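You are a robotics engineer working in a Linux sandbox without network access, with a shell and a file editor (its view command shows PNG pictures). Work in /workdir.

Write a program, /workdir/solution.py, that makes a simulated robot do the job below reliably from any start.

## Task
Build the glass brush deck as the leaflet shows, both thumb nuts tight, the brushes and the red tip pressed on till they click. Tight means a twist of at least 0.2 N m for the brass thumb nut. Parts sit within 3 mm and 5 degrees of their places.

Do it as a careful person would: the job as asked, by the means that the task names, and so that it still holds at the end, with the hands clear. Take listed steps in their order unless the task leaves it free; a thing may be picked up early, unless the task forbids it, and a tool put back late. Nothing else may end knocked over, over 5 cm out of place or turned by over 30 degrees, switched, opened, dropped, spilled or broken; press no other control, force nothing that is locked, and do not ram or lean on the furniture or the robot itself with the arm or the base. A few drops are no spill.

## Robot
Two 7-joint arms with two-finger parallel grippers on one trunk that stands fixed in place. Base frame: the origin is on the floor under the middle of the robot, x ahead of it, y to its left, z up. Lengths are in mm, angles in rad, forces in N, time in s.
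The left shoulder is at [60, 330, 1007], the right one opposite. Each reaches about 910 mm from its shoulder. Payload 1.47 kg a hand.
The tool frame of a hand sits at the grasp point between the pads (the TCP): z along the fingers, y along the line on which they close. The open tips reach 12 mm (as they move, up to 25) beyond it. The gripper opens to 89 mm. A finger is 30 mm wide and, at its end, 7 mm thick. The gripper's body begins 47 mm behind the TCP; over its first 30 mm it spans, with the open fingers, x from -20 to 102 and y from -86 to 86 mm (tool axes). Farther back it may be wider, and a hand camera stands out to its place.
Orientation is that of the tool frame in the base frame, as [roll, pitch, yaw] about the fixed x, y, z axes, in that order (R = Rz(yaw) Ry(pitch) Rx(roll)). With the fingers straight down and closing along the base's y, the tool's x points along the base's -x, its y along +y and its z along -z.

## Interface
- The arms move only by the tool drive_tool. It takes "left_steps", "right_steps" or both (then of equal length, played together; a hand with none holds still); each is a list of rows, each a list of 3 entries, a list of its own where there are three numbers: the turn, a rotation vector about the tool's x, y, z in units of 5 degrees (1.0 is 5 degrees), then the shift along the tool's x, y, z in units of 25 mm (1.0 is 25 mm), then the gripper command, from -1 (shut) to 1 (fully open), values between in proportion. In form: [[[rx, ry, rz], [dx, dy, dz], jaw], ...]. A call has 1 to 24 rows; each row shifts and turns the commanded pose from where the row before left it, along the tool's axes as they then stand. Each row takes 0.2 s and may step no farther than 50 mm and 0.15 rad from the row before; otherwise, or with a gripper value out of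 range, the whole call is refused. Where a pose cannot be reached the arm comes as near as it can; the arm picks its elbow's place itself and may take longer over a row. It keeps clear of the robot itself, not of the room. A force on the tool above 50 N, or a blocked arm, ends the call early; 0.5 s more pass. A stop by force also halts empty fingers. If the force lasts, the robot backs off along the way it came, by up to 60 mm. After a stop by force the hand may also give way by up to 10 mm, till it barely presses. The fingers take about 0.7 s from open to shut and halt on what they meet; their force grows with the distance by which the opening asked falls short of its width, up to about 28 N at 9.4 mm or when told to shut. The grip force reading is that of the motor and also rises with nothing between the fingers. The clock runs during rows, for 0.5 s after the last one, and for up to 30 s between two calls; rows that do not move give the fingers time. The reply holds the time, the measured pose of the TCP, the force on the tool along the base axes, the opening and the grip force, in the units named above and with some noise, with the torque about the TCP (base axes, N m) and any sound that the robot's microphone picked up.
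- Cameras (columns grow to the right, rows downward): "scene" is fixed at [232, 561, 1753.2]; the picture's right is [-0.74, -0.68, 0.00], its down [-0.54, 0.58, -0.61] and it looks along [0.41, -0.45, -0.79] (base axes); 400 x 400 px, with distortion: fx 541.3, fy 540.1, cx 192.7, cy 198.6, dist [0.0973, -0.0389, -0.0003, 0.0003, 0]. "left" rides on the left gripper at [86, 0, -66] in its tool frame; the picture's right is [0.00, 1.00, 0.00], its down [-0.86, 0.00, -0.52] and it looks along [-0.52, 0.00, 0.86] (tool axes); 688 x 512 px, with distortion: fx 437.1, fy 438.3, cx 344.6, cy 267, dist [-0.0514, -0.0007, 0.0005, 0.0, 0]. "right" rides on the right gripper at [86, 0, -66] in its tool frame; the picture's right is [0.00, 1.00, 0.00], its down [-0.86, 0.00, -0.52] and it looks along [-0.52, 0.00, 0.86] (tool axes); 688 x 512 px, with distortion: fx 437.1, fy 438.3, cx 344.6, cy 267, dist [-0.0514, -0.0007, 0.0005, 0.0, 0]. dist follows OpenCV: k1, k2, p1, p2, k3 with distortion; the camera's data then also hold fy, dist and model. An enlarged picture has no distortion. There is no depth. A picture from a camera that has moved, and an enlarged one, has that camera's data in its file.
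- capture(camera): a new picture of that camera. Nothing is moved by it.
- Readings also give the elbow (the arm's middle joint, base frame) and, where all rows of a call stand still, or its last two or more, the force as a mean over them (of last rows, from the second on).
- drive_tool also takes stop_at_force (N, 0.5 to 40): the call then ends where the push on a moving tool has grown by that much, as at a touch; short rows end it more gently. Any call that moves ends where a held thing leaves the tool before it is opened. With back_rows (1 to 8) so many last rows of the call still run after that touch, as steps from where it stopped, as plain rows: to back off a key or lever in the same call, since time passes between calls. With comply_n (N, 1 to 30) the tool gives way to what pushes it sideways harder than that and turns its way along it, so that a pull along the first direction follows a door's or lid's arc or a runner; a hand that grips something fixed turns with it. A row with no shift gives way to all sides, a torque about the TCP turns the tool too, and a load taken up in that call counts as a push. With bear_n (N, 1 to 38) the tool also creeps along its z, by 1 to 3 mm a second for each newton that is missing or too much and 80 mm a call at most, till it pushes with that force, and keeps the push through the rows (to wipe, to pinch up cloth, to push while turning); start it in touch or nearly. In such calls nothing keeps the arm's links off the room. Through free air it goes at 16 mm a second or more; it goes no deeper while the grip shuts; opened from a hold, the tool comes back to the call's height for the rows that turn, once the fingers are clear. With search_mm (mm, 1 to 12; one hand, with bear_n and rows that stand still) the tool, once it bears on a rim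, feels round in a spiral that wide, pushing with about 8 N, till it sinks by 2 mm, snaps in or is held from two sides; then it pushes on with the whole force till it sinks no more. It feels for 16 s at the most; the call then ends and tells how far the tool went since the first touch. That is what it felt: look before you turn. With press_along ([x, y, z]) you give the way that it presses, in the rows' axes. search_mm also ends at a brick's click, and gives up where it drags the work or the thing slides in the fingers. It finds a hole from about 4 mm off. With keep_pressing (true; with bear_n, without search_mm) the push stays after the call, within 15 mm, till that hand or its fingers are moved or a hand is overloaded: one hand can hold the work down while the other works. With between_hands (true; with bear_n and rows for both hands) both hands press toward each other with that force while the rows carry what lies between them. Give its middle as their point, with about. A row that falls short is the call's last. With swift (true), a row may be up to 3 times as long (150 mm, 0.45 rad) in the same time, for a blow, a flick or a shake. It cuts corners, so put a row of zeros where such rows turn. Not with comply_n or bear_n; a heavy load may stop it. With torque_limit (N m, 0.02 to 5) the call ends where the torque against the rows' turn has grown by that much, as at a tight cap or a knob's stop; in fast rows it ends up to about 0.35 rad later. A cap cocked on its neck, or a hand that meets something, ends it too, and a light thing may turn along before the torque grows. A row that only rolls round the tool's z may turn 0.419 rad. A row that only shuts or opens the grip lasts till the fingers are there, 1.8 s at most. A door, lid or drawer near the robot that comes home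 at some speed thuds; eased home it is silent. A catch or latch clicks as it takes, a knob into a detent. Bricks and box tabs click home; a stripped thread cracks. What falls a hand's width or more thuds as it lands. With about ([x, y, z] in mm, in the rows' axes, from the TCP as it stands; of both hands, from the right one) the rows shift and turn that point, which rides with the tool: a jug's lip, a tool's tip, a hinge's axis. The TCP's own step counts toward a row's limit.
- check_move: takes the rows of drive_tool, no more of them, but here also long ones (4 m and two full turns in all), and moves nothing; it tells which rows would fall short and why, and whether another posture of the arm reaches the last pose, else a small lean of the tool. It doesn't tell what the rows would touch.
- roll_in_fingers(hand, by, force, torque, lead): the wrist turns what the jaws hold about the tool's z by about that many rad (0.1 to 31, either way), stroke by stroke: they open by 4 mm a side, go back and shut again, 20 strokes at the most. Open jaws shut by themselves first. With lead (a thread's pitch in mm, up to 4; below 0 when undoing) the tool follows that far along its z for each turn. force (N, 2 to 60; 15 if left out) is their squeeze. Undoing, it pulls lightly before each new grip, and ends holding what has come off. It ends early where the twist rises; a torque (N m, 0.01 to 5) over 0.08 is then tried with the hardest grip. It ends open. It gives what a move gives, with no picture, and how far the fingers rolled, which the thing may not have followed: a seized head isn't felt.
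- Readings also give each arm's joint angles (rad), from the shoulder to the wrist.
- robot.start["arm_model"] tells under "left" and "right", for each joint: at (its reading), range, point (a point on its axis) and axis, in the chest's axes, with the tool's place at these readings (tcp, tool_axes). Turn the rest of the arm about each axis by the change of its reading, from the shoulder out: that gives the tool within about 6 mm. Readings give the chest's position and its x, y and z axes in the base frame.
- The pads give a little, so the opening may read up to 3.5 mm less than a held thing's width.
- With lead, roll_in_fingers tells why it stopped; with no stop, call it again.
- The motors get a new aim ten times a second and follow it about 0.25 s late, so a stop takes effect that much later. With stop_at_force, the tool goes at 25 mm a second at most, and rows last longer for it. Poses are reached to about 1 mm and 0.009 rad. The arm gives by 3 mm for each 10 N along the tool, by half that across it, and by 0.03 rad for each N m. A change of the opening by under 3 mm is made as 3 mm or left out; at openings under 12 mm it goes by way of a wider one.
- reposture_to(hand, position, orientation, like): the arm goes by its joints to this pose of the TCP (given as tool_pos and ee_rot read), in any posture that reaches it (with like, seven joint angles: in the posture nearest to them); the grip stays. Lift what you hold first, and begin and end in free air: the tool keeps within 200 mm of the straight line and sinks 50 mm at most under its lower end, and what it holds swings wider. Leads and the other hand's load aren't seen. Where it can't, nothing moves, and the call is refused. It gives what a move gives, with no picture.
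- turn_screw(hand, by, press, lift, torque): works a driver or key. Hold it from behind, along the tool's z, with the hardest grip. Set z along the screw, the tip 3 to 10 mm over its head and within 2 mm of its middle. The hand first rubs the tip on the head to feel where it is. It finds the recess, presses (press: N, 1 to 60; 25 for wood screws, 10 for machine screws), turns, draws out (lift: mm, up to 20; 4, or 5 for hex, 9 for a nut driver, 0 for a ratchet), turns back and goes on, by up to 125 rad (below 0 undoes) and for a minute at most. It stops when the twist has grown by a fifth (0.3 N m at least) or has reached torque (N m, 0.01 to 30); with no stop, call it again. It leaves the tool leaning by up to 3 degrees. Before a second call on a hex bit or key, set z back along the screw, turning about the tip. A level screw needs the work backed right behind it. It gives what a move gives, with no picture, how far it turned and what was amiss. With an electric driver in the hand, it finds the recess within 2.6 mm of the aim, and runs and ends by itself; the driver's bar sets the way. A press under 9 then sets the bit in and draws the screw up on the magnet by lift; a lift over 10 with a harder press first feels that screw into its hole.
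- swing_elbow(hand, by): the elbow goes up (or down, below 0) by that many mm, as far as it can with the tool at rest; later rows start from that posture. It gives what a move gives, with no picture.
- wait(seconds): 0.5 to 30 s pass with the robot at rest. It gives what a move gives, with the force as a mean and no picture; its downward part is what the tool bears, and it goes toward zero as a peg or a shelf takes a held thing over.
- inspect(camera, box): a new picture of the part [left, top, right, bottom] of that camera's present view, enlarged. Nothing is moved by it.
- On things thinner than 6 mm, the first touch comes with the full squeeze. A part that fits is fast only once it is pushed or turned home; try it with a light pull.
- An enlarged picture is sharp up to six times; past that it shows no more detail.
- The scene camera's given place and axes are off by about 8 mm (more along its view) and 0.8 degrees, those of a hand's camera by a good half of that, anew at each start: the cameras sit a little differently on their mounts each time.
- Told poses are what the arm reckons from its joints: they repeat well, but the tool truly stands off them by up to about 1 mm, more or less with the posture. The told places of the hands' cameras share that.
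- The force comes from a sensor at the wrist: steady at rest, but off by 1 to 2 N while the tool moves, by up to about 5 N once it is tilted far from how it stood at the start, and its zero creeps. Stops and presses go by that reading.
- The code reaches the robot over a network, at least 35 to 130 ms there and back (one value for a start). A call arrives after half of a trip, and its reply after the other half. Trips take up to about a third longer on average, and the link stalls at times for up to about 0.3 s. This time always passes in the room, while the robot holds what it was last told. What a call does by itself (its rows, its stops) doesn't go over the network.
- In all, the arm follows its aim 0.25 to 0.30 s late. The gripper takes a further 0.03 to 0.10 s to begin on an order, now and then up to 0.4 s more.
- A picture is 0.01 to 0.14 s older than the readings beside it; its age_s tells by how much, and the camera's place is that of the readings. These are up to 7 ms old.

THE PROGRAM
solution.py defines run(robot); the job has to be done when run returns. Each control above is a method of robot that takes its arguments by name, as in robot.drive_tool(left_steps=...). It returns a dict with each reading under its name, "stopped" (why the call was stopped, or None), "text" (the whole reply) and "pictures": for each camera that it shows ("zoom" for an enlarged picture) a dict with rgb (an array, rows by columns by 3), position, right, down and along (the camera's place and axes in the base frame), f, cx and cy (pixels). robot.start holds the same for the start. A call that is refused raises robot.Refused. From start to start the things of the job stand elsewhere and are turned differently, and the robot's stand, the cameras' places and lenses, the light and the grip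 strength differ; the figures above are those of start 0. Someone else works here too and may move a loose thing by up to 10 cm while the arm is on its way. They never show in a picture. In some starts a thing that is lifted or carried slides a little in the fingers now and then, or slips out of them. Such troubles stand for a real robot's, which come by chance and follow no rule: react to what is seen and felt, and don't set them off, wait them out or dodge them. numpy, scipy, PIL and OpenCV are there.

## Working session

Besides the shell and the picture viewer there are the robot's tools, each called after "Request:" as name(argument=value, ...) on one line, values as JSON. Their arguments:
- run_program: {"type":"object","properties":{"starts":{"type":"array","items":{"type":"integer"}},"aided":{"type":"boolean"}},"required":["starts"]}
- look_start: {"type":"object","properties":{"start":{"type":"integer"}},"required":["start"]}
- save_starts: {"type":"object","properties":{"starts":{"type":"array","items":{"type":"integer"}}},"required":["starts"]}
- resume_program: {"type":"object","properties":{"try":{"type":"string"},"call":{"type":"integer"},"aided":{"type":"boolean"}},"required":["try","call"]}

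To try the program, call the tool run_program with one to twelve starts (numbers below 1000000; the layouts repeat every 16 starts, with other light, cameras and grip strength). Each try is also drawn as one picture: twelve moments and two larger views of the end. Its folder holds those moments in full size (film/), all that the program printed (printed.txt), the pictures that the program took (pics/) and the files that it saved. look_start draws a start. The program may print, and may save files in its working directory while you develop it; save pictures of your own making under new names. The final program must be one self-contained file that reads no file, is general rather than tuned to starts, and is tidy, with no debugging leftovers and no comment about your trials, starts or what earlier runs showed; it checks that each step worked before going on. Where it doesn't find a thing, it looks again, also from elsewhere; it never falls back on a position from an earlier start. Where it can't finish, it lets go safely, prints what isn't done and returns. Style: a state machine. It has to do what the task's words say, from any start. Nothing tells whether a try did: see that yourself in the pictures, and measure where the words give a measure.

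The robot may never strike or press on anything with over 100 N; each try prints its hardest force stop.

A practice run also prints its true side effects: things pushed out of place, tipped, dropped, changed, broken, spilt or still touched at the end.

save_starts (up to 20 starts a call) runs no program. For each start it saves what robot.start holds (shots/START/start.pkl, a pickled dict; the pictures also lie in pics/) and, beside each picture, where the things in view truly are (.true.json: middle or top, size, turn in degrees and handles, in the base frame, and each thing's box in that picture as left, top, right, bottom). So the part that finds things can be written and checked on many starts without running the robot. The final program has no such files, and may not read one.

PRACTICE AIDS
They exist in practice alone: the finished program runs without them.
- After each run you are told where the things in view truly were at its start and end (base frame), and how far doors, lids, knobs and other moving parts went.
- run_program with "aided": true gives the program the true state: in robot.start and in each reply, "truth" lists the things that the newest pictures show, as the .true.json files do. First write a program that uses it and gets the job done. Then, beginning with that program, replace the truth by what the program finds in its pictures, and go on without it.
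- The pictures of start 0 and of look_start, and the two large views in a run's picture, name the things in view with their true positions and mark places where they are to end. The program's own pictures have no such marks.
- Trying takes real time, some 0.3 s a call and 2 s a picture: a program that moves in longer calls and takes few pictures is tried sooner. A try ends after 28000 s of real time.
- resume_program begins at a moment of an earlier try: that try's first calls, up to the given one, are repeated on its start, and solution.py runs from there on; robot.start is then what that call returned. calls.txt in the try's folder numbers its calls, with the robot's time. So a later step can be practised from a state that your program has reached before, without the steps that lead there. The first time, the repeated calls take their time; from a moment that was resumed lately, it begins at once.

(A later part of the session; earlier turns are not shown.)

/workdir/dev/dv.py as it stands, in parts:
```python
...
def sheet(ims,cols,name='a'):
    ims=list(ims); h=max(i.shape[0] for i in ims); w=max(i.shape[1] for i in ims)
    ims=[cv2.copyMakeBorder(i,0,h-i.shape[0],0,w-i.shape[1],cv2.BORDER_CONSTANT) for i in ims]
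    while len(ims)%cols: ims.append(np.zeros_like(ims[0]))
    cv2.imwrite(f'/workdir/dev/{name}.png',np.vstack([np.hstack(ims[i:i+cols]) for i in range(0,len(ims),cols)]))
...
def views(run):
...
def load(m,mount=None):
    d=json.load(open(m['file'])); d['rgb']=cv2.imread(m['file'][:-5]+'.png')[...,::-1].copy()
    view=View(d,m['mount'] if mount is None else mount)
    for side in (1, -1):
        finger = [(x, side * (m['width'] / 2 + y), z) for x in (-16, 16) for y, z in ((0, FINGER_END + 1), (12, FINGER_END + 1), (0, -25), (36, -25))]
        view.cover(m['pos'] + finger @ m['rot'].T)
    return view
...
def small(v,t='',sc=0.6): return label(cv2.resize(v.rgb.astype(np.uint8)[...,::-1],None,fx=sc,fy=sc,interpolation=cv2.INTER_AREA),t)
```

Request:
run_program(starts=[17,18,19,20,21,22,23,24])

```text
start 17: the program ran to its end; ended at 933 s after 461 calls; force stops 0; side effects: none; picture: runs/024_start17/film.png
truly, at the start (base frame, mm): brush deck case middle [685.0, 16.0, 774.0], turned -73.0 degrees; orange drive wheel middle [675.0, 290.0, 758.0], turned -91.0 degrees; white drive wheel middle [677.0, 379.0, 758.0], turned -91.0 degrees; white drive wheel middle [673.0, 201.0, 758.0], turned -91.0 degrees; white drive wheel middle [599.0, 336.0, 758.0], turned -91.0 degrees; white drive wheel middle [597.0, 247.0, 758.0], turned -91.0 degrees; deck plate middle [795.0, 287.0, 767.0], turned -91.0 degrees; tall black glass brush middle [738.0, -266.0, 814.0], turned -95.0 degrees; short blue glass brush middle [662.0, -216.0, 799.0], turned -95.0 degrees; short blue glass brush middle [655.0, -304.0, 799.0], turned -95.0 degrees; short blue glass brush middle [647.0, -391.0, 799.0], turned -95.0 degrees; short blue glass brush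 middle [731.0, -355.0, 799.0], turned -95.0 degrees; red brush tip middle [575.0, -297.0, 760.0], turned -95.0 degrees; brass thumb nut middle [581.0, -227.0, 756.0], turned -95.0 degrees; brass thumb nut middle [569.0, -367.0, 756.0], turned -95.0 degrees; brush board middle [710.0, -308.0, 753.0], turned -95.0 degrees
truly, at the end (base frame, mm): brush deck case middle [683.0, 15.0, 774.0], turned -74.0 degrees; orange drive wheel middle [683.0, 15.0, 768.0], turned -114.0 degrees; white drive wheel middle [654.0, -37.0, 768.0], turned -127.0 degrees; white drive wheel middle [712.0, 67.0, 768.0], turned -99.0 degrees; white drive wheel middle [631.0, 44.0, 768.0], turned -109.0 degrees; deck plate middle [682.0, 16.0, 789.0], turned -74.0 degrees; tall black glass brush middle [683.0, 15.0, 849.0], turned -72.0 degrees; short blue glass brush middle [711.0, 67.0, 834.0], turned -74.0 degrees; short blue glass brush middle [631.0, 44.0, 834.0], turned -65.0 degrees; short blue glass brush middle [654.0, -37.0, 834.0], turned -63.0 degrees; short blue glass brush middle [735.0, -13.0, 834.0], turned -68.0 degrees; red brush tip middle [683.0, 15.0, 915.0], turned -71.0 degrees; brass thumb nut middle [704.0, -60.0, 789.0], turned -119.0 degrees; brass thumb nut middle [661.0, 90.0, 789.0], turned -88.0 degrees; brush board middle [709.0, -308.0, 753.0], turned -95.0 degrees; drive wheel board middle [725.0, 289.0, 748.0], turned -91.0 degrees

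start 18: the program ran to its end; ended at 3167 s after 2269 calls; force stops 0; side effects: none; picture: runs/024_start18/film.png
truly, at the start (base frame, mm): brush deck case middle [700.0, 24.0, 774.0], turned -88.0 degrees; orange drive wheel middle [664.0, 289.0, 758.0], turned -87.0 degrees; white drive wheel middle [659.0, 378.0, 758.0], turned -87.0 degrees; white drive wheel middle [668.0, 200.0, 758.0], turned -87.0 degrees; white drive wheel middle [585.0, 330.0, 758.0], turned -87.0 degrees; white drive wheel middle [589.0, 241.0, 758.0], turned -87.0 degrees; deck plate middle [783.0, 295.0, 767.0], turned -87.0 degrees; tall black glass brush middle [731.0, -267.0, 814.0], turned -88.0 degrees; short blue glass brush middle [649.0, -227.0, 799.0], turned -88.0 degrees; short blue glass brush middle [653.0, -315.0, 799.0], turned -88.0 degrees; short blue glass brush middle [656.0, -403.0, 799.0], turned -88.0 degrees; short blue glass brush middle [734.0, -357.0, 799.0], turned -88.0 degrees; red brush tip middle [573.0, -318.0, 760.0], turned -88.0 degrees; brass thumb nut middle [570.0, -248.0, 756.0], turned -88.0 degrees; brass thumb nut middle [576.0, -388.0, 756.0], turned -88.0 degrees
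truly, at the end (base frame, mm): brush deck case middle [700.0, 23.0, 774.0], turned -88.0 degrees; white drive wheel middle [659.0, -21.0, 768.0], turned -122.0 degrees; deck plate middle [700.0, 24.0, 789.0], turned -88.0 degrees; tall black glass brush middle [731.0, -267.0, 814.0], turned -88.0 degrees; short blue glass brush middle [649.0, -227.0, 799.0], turned -88.0 degrees; short blue glass brush middle [653.0, -315.0, 799.0], turned -88.0 degrees; short blue glass brush middle [656.0, -403.0, 799.0], turned -88.0 degrees; short blue glass brush middle [734.0, -357.0, 799.0], turned -88.0 degrees; red brush tip middle [573.0, -318.0, 760.0], turned -88.0 degrees; brass thumb nut middle [703.0, -55.0, 789.0], turned -106.0 degrees; brass thumb nut middle [576.0, -388.0, 756.0], turned -88.0 degrees; drive wheel board middle [714.0, 292.0, 748.0], turned -87.0 degrees; brush board middle [708.0, -313.0, 753.0], turned -88.0 degrees
thumb nut, find: none is to be seen
thumb nut, recover: 1.3550561797752807 is not a number from -1 to 1
thumb nut, recover: 1.3550561797752807 is not a number from -1 to 1
thumb nut, recover: 1.3550561797752807 is not a number from -1 to 1
thumb nut, recover: 1.3550561797752807 is not a number from -1 to 1
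thumb nut, recover: 1.3550561797752807 is not a number from -1 to 1
thumb nut, recover: 1.3550561797752807 is not a number from -1 to 1
thumb nut, recover: 1.3550561797752807 is not a number from -1 to 1
thumb nut, recover: 1.3550561797752807 is not a number from -1 to 1
not done: thumb nut
not done: tall black brush
not done: red tip
not done: short blue brush
not done: short blue brush
not done: short blue brush
not done: short blue brush

start 19: the program ran to its end; ended at 1036 s after 506 calls; force stops 0; side effects: none; picture: runs/024_start19/film.png
truly, at the start (base frame, mm): brush deck case middle [693.0, -35.0, 774.0], turned -81.0 degrees; orange drive wheel middle [663.0, 280.0, 758.0], turned -96.0 degrees; white drive wheel middle [672.0, 369.0, 758.0], turned -96.0 degrees; white drive wheel middle [654.0, 192.0, 758.0], turned -96.0 degrees; white drive wheel middle [591.0, 333.0, 758.0], turned -96.0 degrees; white drive wheel middle [582.0, 244.0, 758.0], turned -96.0 degrees; deck plate middle [782.0, 268.0, 767.0], turned -96.0 degrees; tall black glass brush middle [735.0, -263.0, 814.0], turned -95.0 degrees; short blue glass brush middle [658.0, -213.0, 799.0], turned -95.0 degrees; short blue glass brush middle [651.0, -301.0, 799.0], turned -95.0 degrees; short blue glass brush middle [644.0, -389.0, 799.0], turned -95.0 degrees; short blue glass brush middle [727.0, -352.0, 799.0], turned -95.0 degrees; red brush tip middle [572.0, -295.0, 760.0], turned -95.0 degrees; brass thumb nut middle [577.0, -225.0, 756.0], turned -95.0 degrees; brass thumb nut middle [566.0, -364.0, 756.0], turned -95.0 degrees; drive wheel board middle [713.0, 275.0, 748.0], turned -96.0 degrees
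truly, at the end (base frame, mm): brush deck case middle [692.0, -35.0, 774.0], turned -81.0 degrees; white drive wheel middle [658.0, -83.0, 768.0], turned -130.0 degrees; deck plate middle [693.0, -35.0, 789.0], turned -81.0 degrees; tall black glass brush middle [692.0, -35.0, 849.0], turned -76.0 degrees; short blue glass brush middle [727.0, 13.0, 834.0], turned -78.0 degrees; short blue glass brush middle [644.0, 0.0, 834.0], turned -69.0 degrees; short blue glass brush middle [576.0, -339.0, 772.0], turned 80.0 degrees; short blue glass brush middle [678.0, -328.0, 773.0], turned -88.0 degrees; red brush tip middle [692.0, -35.0, 915.0], turned -81.0 degrees; brass thumb nut middle [704.0, -112.0, 789.0], turned -124.0 degrees; drive wheel board middle [713.0, 275.0, 748.0], turned -96.0 degrees; brush board middle [706.0, -305.0, 753.0], turned -95.0 degrees
white wheel, grasp: it is no longer where it was seen
short blue brush, click: no click
short blue brush, click: no click
short blue brush, find: none is to be seen
short blue brush, recover: 1.350561797752809 is not a number from -1 to 1
short blue brush, recover: 1.350561797752809 is not a number from -1 to 1
short blue brush, recover: 1.350561797752809 is not a number from -1 to 1
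short blue brush, recover: 1.350561797752809 is not a number from -1 to 1
short blue brush, recover: 1.350561797752809 is not a number from -1 to 1
short blue brush, recover: 1.350561797752809 is not a number from -1 to 1
not done: short blue brush
not done: short blue brush

start 20: the program ran to its end; ended at 938 s after 465 calls; force stops 0; side effects: none; picture: runs/024_start20/film.png
truly, at the start (base frame, mm): brush deck case middle [700.0, -10.0, 774.0], turned -90.0 degrees; orange drive wheel middle [656.0, 289.0, 758.0], turned -87.0 degrees; white drive wheel middle [652.0, 378.0, 758.0], turned -87.0 degrees; white drive wheel middle [660.0, 201.0, 758.0], turned -87.0 degrees; white drive wheel middle [577.0, 330.0, 758.0], turned -87.0 degrees; white drive wheel middle [581.0, 241.0, 758.0], turned -87.0 degrees; deck plate middle [776.0, 295.0, 767.0], turned -87.0 degrees; tall black glass brush middle [730.0, -266.0, 814.0], turned -93.0 degrees; short blue glass brush middle [652.0, -218.0, 799.0], turned -93.0 degrees; short blue glass brush middle [647.0, -306.0, 799.0], turned -93.0 degrees; short blue glass brush middle [643.0, -394.0, 799.0], turned -93.0 degrees; short blue glass brush middle [725.0, -355.0, 799.0], turned -93.0 degrees; red brush tip middle [568.0, -302.0, 760.0], turned -93.0 degrees; brass thumb nut middle [571.0, -232.0, 756.0], turned -93.0 degrees; brass thumb nut middle [564.0, -372.0, 756.0], turned -93.0 degrees; brush board middle [703.0, -309.0, 753.0], turned -93.0 degrees
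truly, at the end (base frame, mm): brush deck case middle [699.0, -11.0, 774.0], turned -90.0 degrees; orange drive wheel middle [700.0, -11.0, 768.0], turned -111.0 degrees; white drive wheel middle [742.0, 31.0, 768.0], turned -98.0 degrees; white drive wheel middle [658.0, 32.0, 768.0], turned -104.0 degrees; deck plate middle [699.0, -10.0, 789.0], turned -91.0 degrees; tall black glass brush middle [699.0, -11.0, 849.0], turned -76.0 degrees; short blue glass brush middle [742.0, 31.0, 834.0], turned -76.0 degrees; short blue glass brush middle [658.0, 32.0, 834.0], turned -65.0 degrees; short blue glass brush middle [657.0, -52.0, 834.0], turned -62.0 degrees; short blue glass brush middle [741.0, -53.0, 834.0], turned -69.0 degrees; red brush tip middle [699.0, -11.0, 915.0], turned -71.0 degrees; brass thumb nut middle [699.0, -89.0, 789.0], turned -119.0 degrees; brass thumb nut middle [700.0, 67.0, 789.0], turned -77.0 degrees; brush board middle [702.0, -309.0, 753.0], turned -93.0 degrees; drive wheel board middle [706.0, 292.0, 748.0], turned -87.0 degrees

start 21: the program ran to its end; ended at 966 s after 461 calls; force stops 0; side effects: none; picture: runs/024_start21/film.png
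truly, at the start (base frame, mm): brush deck case middle [670.0, -7.0, 774.0], turned -69.0 degrees; orange drive wheel middle [669.0, 294.0, 758.0], turned -87.0 degrees; white drive wheel middle [665.0, 383.0, 758.0], turned -87.0 degrees; white drive wheel middle [590.0, 335.0, 758.0], turned -87.0 degrees; deck plate middle [789.0, 300.0, 767.0], turned -87.0 degrees; tall black glass brush middle [726.0, -266.0, 814.0], turned -86.0 degrees; short blue glass brush middle [643.0, -228.0, 799.0], turned -86.0 degrees; short blue glass brush middle [649.0, -316.0, 799.0], turned -86.0 degrees; short blue glass brush middle [654.0, -404.0, 799.0], turned -86.0 degrees; short blue glass brush middle [731.0, -356.0, 799.0], turned -86.0 degrees; red brush tip middle [569.0, -321.0, 760.0], turned -86.0 degrees; brass thumb nut middle [565.0, -251.0, 756.0], turned -86.0 degrees; brass thumb nut middle [573.0, -391.0, 756.0], turned -86.0 degrees
truly, at the end (base frame, mm): brush deck case middle [669.0, -7.0, 774.0], turned -69.0 degrees; orange drive wheel middle [670.0, -7.0, 768.0], turned -112.0 degrees; white drive wheel middle [645.0, -62.0, 768.0], turned -126.0 degrees; white drive wheel middle [693.0, 47.0, 768.0], turned -99.0 degrees; white drive wheel middle [615.0, 16.0, 768.0], turned -106.0 degrees; deck plate middle [669.0, -7.0, 789.0], turned -68.0 degrees; tall black glass brush middle [669.0, -7.0, 849.0], turned -64.0 degrees; short blue glass brush middle [693.0, 47.0, 834.0], turned -66.0 degrees; short blue glass brush middle [615.0, 16.0, 834.0], turned -55.0 degrees; short blue glass brush middle [645.0, -62.0, 834.0], turned -55.0 degrees; short blue glass brush middle [724.0, -31.0, 834.0], turned -60.0 degrees; red brush tip middle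 [669.0, -7.0, 915.0], turned -58.0 degrees; brass thumb nut middle [698.0, -80.0, 789.0], turned -104.0 degrees; brass thumb nut middle [641.0, 65.0, 789.0], turned -74.0 degrees; brush board middle [704.0, -313.0, 753.0], turned -86.0 degrees; drive wheel board middle [719.0, 296.0, 748.0], turned -87.0 degrees
truly, parts that move: brown carton left wall turns from 90 (shut) to 0 (open) degrees: 2 at the start, 2 to 2 on the way, 2 at the end; brown carton left top flap turns from 90 (shut) to 0 (open) degrees: 0 at the start, 0 to 0 on the way, 0 at the end; brown carton front top flap turns from 90 (shut) to 0 (open) degrees: 0 at the start, 0 to 0 on the way, 0 at the end

start 22: the program ran to its end; ended at 991 s after 458 calls; force stops 1, the hardest at 50 N; side effects: none; picture: runs/024_start22/film.png
truly, at the start (base frame, mm): brush deck case middle [709.0, 14.0, 774.0], turned -106.0 degrees; orange drive wheel middle [659.0, 298.0, 758.0], turned -92.0 degrees; white drive wheel middle [661.0, 387.0, 758.0], turned -92.0 degrees; white drive wheel middle [656.0, 209.0, 758.0], turned -92.0 degrees; white drive wheel middle [583.0, 345.0, 758.0], turned -92.0 degrees; white drive wheel middle [580.0, 256.0, 758.0], turned -92.0 degrees; deck plate middle [779.0, 295.0, 767.0], turned -92.0 degrees; tall black glass brush middle [729.0, -254.0, 814.0], turned -93.0 degrees; short blue glass brush middle [652.0, -207.0, 799.0], turned -93.0 degrees; short blue glass brush middle [647.0, -295.0, 799.0], turned -93.0 degrees; short blue glass brush middle [643.0, -383.0, 799.0], turned -93.0 degrees; short blue glass brush middle [725.0, -344.0, 799.0], turned -93.0 degrees; red brush tip middle [567.0, -291.0, 760.0], turned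 -93.0 degrees; brass thumb nut middle [571.0, -221.0, 756.0], turned -93.0 degrees; brass thumb nut middle [564.0, -361.0, 756.0], turned -93.0 degrees; drive wheel board middle [709.0, 297.0, 748.0], turned -92.0 degrees
truly, at the end (base frame, mm): brush deck case middle [707.0, 13.0, 774.0], turned -105.0 degrees; orange drive wheel middle [707.0, 13.0, 768.0], turned -113.0 degrees; white drive wheel middle [737.0, -39.0, 768.0], turned -125.0 degrees; white drive wheel middle [656.0, -16.0, 768.0], turned -114.0 degrees; white drive wheel middle [678.0, 65.0, 768.0], turned -116.0 degrees; white drive wheel middle [759.0, 43.0, 768.0], turned -105.0 degrees; deck plate middle [708.0, 13.0, 789.0], turned -105.0 degrees; tall black glass brush middle [707.0, 13.0, 849.0], turned -72.0 degrees; short blue glass brush middle [759.0, 42.0, 834.0], turned -77.0 degrees; short blue glass brush middle [678.0, 65.0, 834.0], turned -64.0 degrees; short blue glass brush middle [655.0, -16.0, 834.0], turned -60.0 degrees; short blue glass brush middle [736.0, -39.0, 834.0], turned -68.0 degrees; red brush tip middle [707.0, 13.0, 915.0], turned -70.0 degrees; brass thumb nut middle [686.0, -62.0, 789.0], turned -118.0 degrees; brass thumb nut middle [728.0, 88.0, 789.0], turned -86.0 degrees; brush board middle [702.0, -298.0, 753.0], turned -93.0 degrees

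start 23: the program ran to its end; ended at 991 s after 471 calls; force stops 0; side effects: none; picture: runs/024_start23/film.png
truly, at the start (base frame, mm): brush deck case middle [704.0, -23.0, 774.0], turned -93.0 degrees; orange drive wheel middle [669.0, 289.0, 758.0], turned -87.0 degrees; white drive wheel middle [665.0, 378.0, 758.0], turned -87.0 degrees; white drive wheel middle [674.0, 200.0, 758.0], turned -87.0 degrees; white drive wheel middle [590.0, 330.0, 758.0], turned -87.0 degrees; white drive wheel middle [594.0, 241.0, 758.0], turned -87.0 degrees; deck plate middle [789.0, 295.0, 767.0], turned -87.0 degrees; tall black glass brush middle [730.0, -267.0, 814.0], turned -88.0 degrees; short blue glass brush middle [648.0, -227.0, 799.0], turned -88.0 degrees; short blue glass brush middle [652.0, -315.0, 799.0], turned -88.0 degrees; short blue glass brush middle [655.0, -403.0, 799.0], turned -88.0 degrees; short blue glass brush middle [733.0, -357.0, 799.0], turned -88.0 degrees; red brush tip middle [572.0, -318.0, 760.0], turned -88.0 degrees; brass thumb nut middle [569.0, -248.0, 756.0], turned -88.0 degrees; brass thumb nut middle [574.0, -388.0, 756.0], turned -88.0 degrees; drive wheel board middle [719.0, 292.0, 748.0], turned -87.0 degrees
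truly, at the end (base frame, mm): brush deck case middle [703.0, -23.0, 774.0], turned -93.0 degrees; orange drive wheel middle [703.0, -23.0, 768.0], turned -107.0 degrees; white drive wheel middle [659.0, -62.0, 768.0], turned -125.0 degrees; white drive wheel middle [747.0, 17.0, 768.0], turned -99.0 degrees; white drive wheel middle [663.0, 21.0, 768.0], turned -104.0 degrees; deck plate middle [703.0, -23.0, 789.0], turned -93.0 degrees; tall black glass brush middle [703.0, -23.0, 849.0], turned -68.0 degrees; short blue glass brush middle [747.0, 17.0, 834.0], turned -72.0 degrees; short blue glass brush middle [663.0, 21.0, 834.0], turned -59.0 degrees; short blue glass brush middle [659.0, -63.0, 834.0], turned -56.0 degrees; short blue glass brush middle [743.0, -67.0, 834.0], turned -64.0 degrees; red brush tip middle [703.0, -23.0, 915.0], turned -64.0 degrees; brass thumb nut middle [699.0, -101.0, 789.0], turned -121.0 degrees; brass thumb nut middle [707.0, 55.0, 789.0], turned -68.0 degrees; brush board middle [706.0, -313.0, 753.0], turned -88.0 degrees; drive wheel board middle [719.0, 292.0, 748.0], turned -87.0 degrees
thumb nut, carry: it is not in the jaws as it should be

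start 24: the program ran to its end; ended at 1023 s after 519 calls; force stops 0; side effects: none; picture: runs/024_start24/film.png
truly, at the start (base frame, mm): brush deck case middle [720.0, -17.0, 774.0], turned -82.0 degrees; orange drive wheel middle [657.0, 286.0, 758.0], turned -87.0 degrees; white drive wheel middle [652.0, 375.0, 758.0], turned -87.0 degrees; white drive wheel middle [663.0, 197.0, 758.0], turned -87.0 degrees; white drive wheel middle [578.0, 326.0, 758.0], turned -87.0 degrees; white drive wheel middle [583.0, 237.0, 758.0], turned -87.0 degrees; deck plate middle [777.0, 293.0, 767.0], turned -87.0 degrees; tall black glass brush middle [736.0, -256.0, 814.0], turned -94.0 degrees; short blue glass brush middle [658.0, -208.0, 799.0], turned -94.0 degrees; short blue glass brush middle [653.0, -296.0, 799.0], turned -94.0 degrees; short blue glass brush middle [647.0, -383.0, 799.0], turned -94.0 degrees; short blue glass brush middle [730.0, -345.0, 799.0], turned -94.0 degrees; red brush tip middle [573.0, -291.0, 760.0], turned -94.0 degrees; brass thumb nut middle [578.0, -221.0, 756.0], turned -94.0 degrees; brass thumb nut middle [569.0, -360.0, 756.0], turned -94.0 degrees; brush board middle [708.0, -299.0, 753.0], turned -94.0 degrees
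truly, at the end (base frame, mm): brush deck case middle [719.0, -17.0, 774.0], turned -82.0 degrees; white drive wheel middle [683.0, -64.0, 768.0], turned -123.0 degrees; deck plate middle [719.0, -17.0, 789.0], turned -82.0 degrees; short blue glass brush middle [578.0, -393.0, 772.0], turned -85.0 degrees; short blue glass brush middle [703.0, -351.0, 804.0], turned -98.0 degrees; brass thumb nut middle [729.0, -94.0, 789.0], turned -121.0 degrees; brush board middle [708.0, -299.0, 753.0], turned -94.0 degrees; drive wheel board middle [707.0, 289.0, 748.0], turned -87.0 degrees
truly, parts that move: brown carton back bottom flap turns from 90 (shut) to 0 (open) degrees: 0 at the start, 0 to 0 on the way, 0 at the end
short blue brush, click: no click
short blue brush, click: no click
short blue brush, click: no click
short blue brush, find: none is to be seen
short blue brush, recover: 1.3550561797752807 is not a number from -1 to 1
short blue brush, recover: 1.3550561797752807 is not a number from -1 to 1
short blue brush, recover: 1.3550561797752807 is not a number from -1 to 1
short blue brush, recover: 1.3550561797752807 is not a number from -1 to 1
short blue brush, recover: 1.3550561797752807 is not a number from -1 to 1
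not done: short blue brush
not done: short blue brush
```

```bash
cd /workdir; f(){ sed 's/  */ /g' | cut -c1-190; }; echo 18; grep -n "\[7\|\[6tighten" runs/024_start18/log.txt | head -32 | f; echo 19; grep -A3 -B6 "\[12click" runs/024_start19/log.txt | head -40 | f; grep -B2 -A8 "hover 0.[0-4]" runs/024_start19/log.txt | f; echo 22; grep -B4 -A4 "50 N\|force" runs/024_start22/log.txt | f; echo 23; grep -B3 -A12 "left the tool" runs/024_start23/log.txt | head -30 | f
```

```text
18
1:10 #4 [0prepare] case 0.93 [702.7 25.89 0.05 2.7 0. 0. ]
2:15 #7 [0prepare] case 0.97 [703. 26.07 0.05 4.13 0. 0. ]
3:18 #10 [0prepare] case 0.95 [702.46 26.21 0.05 2.83 0. 0. ]
4:22 #13 [0prepare] case 0.95 [701.96 26.47 0.05 3.34 0. 0. ]
6:32 #19 [0prepare] case 0.94 [702.92 23.53 0.05 3.36 0. 0. ]
8:40 #22 [0prepare] case 0.98 [701.29 19.81 0.04 -7.36 0. 0. ]
9:43 #25 [0prepare] case 0.97 [700.83 19.66 0.04 -6.99 0. 0. ]
10:46 #28 [0prepare] case 0.95 [701.7 20.15 0.04 -8.56 0. 0. ]
11:49 #31 [0prepare] case 0.99 [701.47 20.33 0.04 -7.43 0. 0. ]
12:53 #34 [0prepare] case 1.00 [702.48 22.22 0.04 -7.58 0. 0. ]
15:64 #40 [0prepare] survey orange wheel[663. 290.] white wheel[589. 242.] white wheel[585. 330.] white wheel[659. 378.] white wheel[668. 201.] deck plate[783. 295.]
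16:70 #43 [0prepare] survey orange wheel[663. 290.] white wheel[589. 242.] white wheel[585. 330.] white wheel[659. 378.] white wheel[668. 201.] deck plate[783. 295.] thumb nut[ 569. -250.] t
30:121 #85 [1insert] insert [740.29 67.93 -0.38 758.11 0. -0. ] [739.93 67.66] [ 1.6 -0.3 0. ]
46:170 #126 [3insert] insert [743.38 -15.99 -0.48 758.01 -0. -0. ] [743.26 -15.73] [1.1 0.1 2.1]
57:204 #155 [5find] spot deck plate 0.92 [783.06 295.65 0.05 756.13 0. 0. ] [188.32 188.47 176.88]
861:2871 #2172 [6insert] insert [703.33 -54.37 0.41 795.08 0. 0. ] [702.42 -53.83] [ 0.1 -0.5 -0.8]
862:2873 #2173 [6insert] insert [702.99 -55.15 0.41 787.1 0. 0. ] [702.42 -53.83] [ 0.1 -0.3 -0.3]
865:2877 #2179 [6tighten] case 0.62 [698.86 24.36 0.04 0. 0. 0. ]
866:2877 #2179 [6tighten] nut 0.98 [ 0.27 -1.78]
867:2893 #2184 [6tighten] roll 0.00 [703.1 -54.7 807.7] 2.60 2 None [0.518, 1.038, -0.23, 0.935, 0.215, 1.19, 0.817]
868:2958 #2194 [6tighten] roll 0.00 [703.1 -54.6 807.7] 2.60 2 None [0.457, 1.028, -0.106, 0.937, 0.099, 1.183, 0.862]
869:3023 #2204 [6tighten] roll 0.00 [702.8 -54.9 807.8] 2.60 2 None [0.452, 1.019, -0.094, 0.951, 0.086, 1.171, 0.864]
870:3084 #2212 [6tighten] roll 0.00 [702.2 -55.4 808.7] 2.06 3 the twist at the wrist rose to the torque asked for [0.33, 1.021, 0.143, 0.949, -0.131, 1.178, -0.435]
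871:3095 #2214 [6tighten] snug [702.3 -55.1 808.3] 1.20 None
872:3100 #2219 [6tighten] seated 1.00 [701.59 -55.62 0. 781.01 0. 0. ]
873:3104 #2222 [7find] survey short blue brush[ 642. -373.] tall black brush[ 729. -268.] red tip[ 571. -319.] short blue brush[ 651. -316.] short blue brush[ 648. -229.] short blue brush[ 7
874:3107 #2224 [7find] survey short blue brush[ 642. -373.] short blue brush[ 655. -404.] short blue brush[ 711. -335.] thumb nut[ 575. -390.] tall black brush[ 730. -268.] red tip[ 577. -31
875:3112 #2227 [7find] spot thumb nut 1.00 [ 574.36 -388.74 0. 748. 0. 0. ] [200.52 213.36 202.84]
876:3115 #2229 [7find] survey short blue brush[ 642. -373.] short blue brush[ 711. -335.] tall black brush[ 730. -268.] short blue brush[ 733. -358.] red tip[ 571. -319.] short blue brush[ 6
877:3119 #2231 [7find] survey short blue brush[ 642. -373.] short blue brush[ 711. -335.] short blue brush[ 733. -358.] short blue brush[ 654. -404.] short blue brush[ 651. -316.] tall black
878:3123 #2233 [7find] survey short blue brush[ 642. -373.] short blue brush[ 711. -335.] tall black brush[ 730. -268.] red tip[ 571. -322.] short blue brush[ 648. -228.] short blue brush[ 6
879:3127 #2236 [7find] spot thumb nut 1.00 [ 574.12 -389.02 0. 748. 0. 0. ] [214.78 228.2 215.87]
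19
910 #416 [12find] spot short blue brush 1.00 [ 728.2 -352.56 0. 748. 0. 0. ] [ 46.02 79.87 143.16]
913 #419 [12grasp] hover 0.97 [ 0.25 -0.28 0. 0. 0. 0. ]
916 #422 [12grasp] in hand 1.00 [1.27 0.74 0. 0. 0. 0. ]
922 #425 [12aim] in hand 1.00 [0.77 0.08 0. 0. 0. 0. ]
922 #425 [12aim] case 0.92 [694.23 -34.91 0.15 0. 0. 0. ]
927 #429 [12insert] insert [742.59 -69.41 0.36 785.01 0. -0. ] [742.1 -70.07] [0.8 0.7 4. ]
930 #430 [12click] press 16 [743.91 -68.74 0.36 784.74 0.01 -0.02] [ 3.11 1.43 12.68] 
933 #431 [12click] press 24 [744.31 -67.76 0.36 784.6 0.02 -0.02] [ 6.26 2.76 20.6 ] 
936 #432 [12click] !! right [736.6 -73.1 900.7] 17.60 {'stopped': 'stopped in row 10 (right hand): the arm was blocked (hand on something outside); the commanded pose is now the measured one
936 #432 [12click] press 33 [744.45 -67.61 0.35 785.18 0.03 -0.03] [ 9.55 4.24 28.62] 
952 #443 [12recover] case 0.67 [693.98 -35.36 0.15 0. 0. 0. ]
956 #446 [12find] spot short blue brush 1.00 [ 645.09 -388.59 0. 748. 0. 0. ] [ 59.91 92.82 167.01]
959 #449 [12grasp] hover 0.97 [ 0.38 -0.18 0. 0. 0. 0. ]
963 #452 [12grasp] in hand 1.00 [ 1.12 -0.2 0. 0. 0. 0. ]
969 #455 [12aim] in hand 1.00 [0.67 0.85 0. 0. 0. 0. ]
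969 #455 [12aim] case 0.92 [694.43 -34.84 0.15 0. 0. 0. ]
975 #460 [12insert] insert [742.99 -69.25 0.36 784.84 0. -0.01] [742.28 -70.03] [1.3 0.9 3.7]
978 #461 [12click] press 16 [743.99 -68.93 0.36 784.64 0.01 -0.02] [ 3.29 1.18 12.42] 
981 #462 [12click] press 24 [744.27 -68.43 0.35 784.59 0.02 -0.03] [ 5.94 2.3 20.78] 
984 #463 [12click] !! right [736.2 -72.4 900.7] 17.60 {'stopped': 'stopped in row 10 (right hand): the arm was blocked (hand on something outside); the commanded pose is now the measured one
984 #463 [12click] press 33 [744.13 -68.09 0.35 784.85 0.03 -0.03] [ 9.95 3.55 28.68] 
1000 #474 [12recover] case 0.67 [694.1 -35.38 0.15 0. 0. 0. ]
1004 #476 [12find] survey
1006 #478 [12find] survey
170 #124 [3check] case 0.99 [693.3 -36.28 0.15 0. 0. 0. ]
176 #128 [4find] spot white wheel 0.98 [672.04 366.68 0. 748. 0. 0. ] [196.41 199.51 192.56]
177 #130 [4grasp] hover 0.00 [ 0.3 -0.59 0. 0. 0. 0. ]
184 #134 [4recover] case 0.97 [693.2 -36.16 0.15 0. 0. 0. ]
186 #136 [4find] survey thumb nut[ 567. -364.] thumb nut[ 578. -225.] tall black brush[ 735. -263.] red tip[ 573. -294.] short blue brush[ 652. -301.] short blue brush[ 728. -352.] short blu
193 #139 [4find] spot white wheel 0.97 [615.11 307.12 0. 748. 0. 0. ] [192.87 195.99 189.84]
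194 #141 [4grasp] hover 0.96 [ 0.59 -0.34 0. 0. 0. 0. ]
197 #144 [4grasp] in hand 0.98 [ 0.4 -1.81 0. 0. 0. 0. ]
203 #147 [4aim] in hand 0.95 [0.62 0.56 0. 0. 0. 0. ]
203 #147 [4aim] case 0.98 [693.09 -36.15 0.15 0. 0. 0. ]
208 #149 [4insert] insert [658.29 -84.52 -0.6 758.21 -0. -0. ] [657.84 -83.95] [-1. 0.2 3.2]
22
836 #345 [9insert] insert [706.4 13.97 0.49 905.21 0. -0. ] [706.09 13.4 ] [0.4 1.7 0.5]
839 #346 [9click] press 16 [706.27 14.1 0.49 904.98 0.02 -0.03] [ 3.19 3.01 11.22] 
842 #347 [9click] !! right [698.5 9.2 937.3] 27.60 {'heard': 'snap'}
842 #347 [9click] press 24 [706.34 14.48 0.49 903.95 0.02 -0.05] [ 7.78 5.85 19.55] snap
842 #348 [9release] !! right [694.7 6.2 925.8] 41.50 {'stopped': 'stopped in row 1 (right hand): the force on the tool passed its limit at 50 N (the readings are from after the stop); the co
845 #351 [9check] check 1.00 [-0.02 0.77] 1.78
845 #351 [9check] case 0.71 [706.17 13.48 -0.27 0. 0. 0. ]
849 #354 [10find] spot short blue brush 1.00 [ 650.45 -205.71 0. 748. 0. 0. ] [ 38.46 61.71 117.93]
851 #357 [10grasp] hover 0.96 [0.19 0.07 0. 0. 0. 0. ]
23
509 #244 [7find] spot thumb nut 1.00 [ 575.28 -387.73 0. 748. 0. 0. ] [217.55 215.58 191.54]
511 #247 [7grasp] hover 1.00 [-0.12 -0.17 0. 0. 0. 0. ]
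515 #250 [7grasp] in hand 1.00 [0.12 1.38 0. 0. 0. 0. ]
516 #251 [7carry] !! right [ 568.4 -386.7 853.7] 0.00 {'stopped': 'stopped in row 4 (right hand): the held thing left the tool; the commanded pose is now the measured one'}
524 #256 [7recover] case 0.72 [704.41 -22.57 -0.06 0. 0. 0. ]
528 #258 [7find] survey tall black brush[ 730. -266.] red tip[ 573. -317.] short blue brush[ 649. -227.] thumb nut[ 576. -379.] short blue brush[ 655. -403.] short blue brush[ 652. -315.] sh
533 #261 [7find] spot thumb nut 1.00 [ 576.29 -378.47 0. 748. 0. 0. ] [216.22 214.44 188.5 ]
535 #264 [7grasp] hover 1.00 [-0.02 -0.24 0. 0. 0. 0. ]
538 #267 [7grasp] in hand 1.00 [0.28 0.64 0. 0. 0. 0. ]
546 #272 [7aim] in hand 0.82 [0.11 0.83 0. 0. 0. 0. ]
546 #272 [7aim] case 0.61 [704.33 -21.38 -0.06 0. 0. 0. ]
549 #274 [7insert] insert [708.98 56.19 0.54 787.51 -0. -0. ] [708.88 56.49] [-0.3 0.5 0.3]
553 #278 [7check] check 0.96 [ 0.15 -0.68] -0.45
553 #278 [7check] case 0.59 [704.71 -21.92 -0.06 0. 0. 0. ]
559 #282 [7tighten] case 0.63 [706.43 -24.51 -0.06 0. 0. 0. ]
559 #282 [7tighten] nut 0.98 [-0.32 2.01]
```

```bash
cd /workdir; f(){ sed 's/  */ /g' | cut -c1-170; }; sed -n '58,76p' runs/024_start18/log.txt | f; cd dev; cat > t8.py <<'EOF'
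from dv import *
V=views('024_start18'); ims=[small(load(m),(18,m['n'],m['state'])) for m in V if m['state']=='aim' and m['done']==6][:2]
V=views('024_start19'); ims+=[small(load(m),(19,m['n'],m['state'])) for m in V if m['n'] in (425,443,474,476)]
sheet(ims,3)
EOF
python3 t8.py
```

```text
209 #159 [5grasp] hover 0.92 [-0.21 -0.31 -0. 0. 0. 0. ]
212 #162 [5grasp] in hand 0.96 [ 0.25 0.6 -0.01 -0.52 0. -0. ]
217 #165 [5aim] in hand 0.90 [ 0. -0.48 0. 0.13 0. 0. ]
221 #168 [5insert] insert [699.69 24.4 0.03 778.55 -0. -0.01] [699.28 24.22] [ 2.2 -0.6 1.1]
226 #172 [5check] check 0.65 [0.23 0.04] 0.47
226 #172 [5check] case 0.63 [699.35 24.55 0.04 0. 0. 0. ]
230 #176 [6find] spot thumb nut 1.00 [ 569.06 -249.49 0. 748. 0. 0. ] [205.58 217.02 147.1 ]
232 #178 [6find] survey tall black brush[ 729. -268.] short blue brush[ 733. -358.] thumb nut[ 574. -389.] red tip[ 572. -320.] short blue brush[ 651. -316.] short blue b
237 #181 [6find] spot thumb nut 1.00 [ 574.44 -389.09 0. 748. 0. 0. ] [228.05 242.72 230.64]
240 #183 [6find] survey tall black brush[ 729. -268.] short blue brush[ 733. -358.] thumb nut[ 569. -250.] red tip[ 571. -319.] short blue brush[ 654. -404.] short blue b
244 #186 [6find] spot thumb nut 1.00 [ 568.86 -249.02 0. 748. 0. 0. ] [198.37 209.9 142.9 ]
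246 #188 [6find] survey tall black brush[ 729. -268.] short blue brush[ 733. -358.] thumb nut[ 574. -389.] thumb nut[ 569. -250.] red tip[ 572. -320.] short blue brush[ 6
250 #190 [6find] spot thumb nut 1.00 [ 568.92 -249.15 0. 748. 0. 0. ] [222.95 235.63 160.8 ]
254 #194 [6find] spot thumb nut 1.00 [ 574.31 -389.08 0. 748. 0. 0. ] [224.11 238.71 226.35]
256 #196 [6find] survey tall black brush[ 729. -268.] short blue brush[ 733. -358.] thumb nut[ 569. -250.] red tip[ 571. -319.] short blue brush[ 655. -404.] short blue b
261 #199 [6find] spot thumb nut 1.00 [ 569.13 -249.24 0. 748. 0. 0. ] [209.46 221.45 145.62]
263 #201 [6find] survey tall black brush[ 729. -268.] short blue brush[ 733. -358.] thumb nut[ 574. -389.] red tip[ 572. -320.] short blue brush[ 651. -316.] short blue b
268 #204 [6find] spot thumb nut 1.00 [ 574.34 -388.71 0. 748. 0. 0. ] [225.94 239.81 227.5 ]
269 #206 [6find] survey tall black brush[ 729. -268.] short blue brush[ 733. -358.] thumb nut[ 569. -250.] red tip[ 571. -319.] short blue brush[ 654. -404.] short blue b
```

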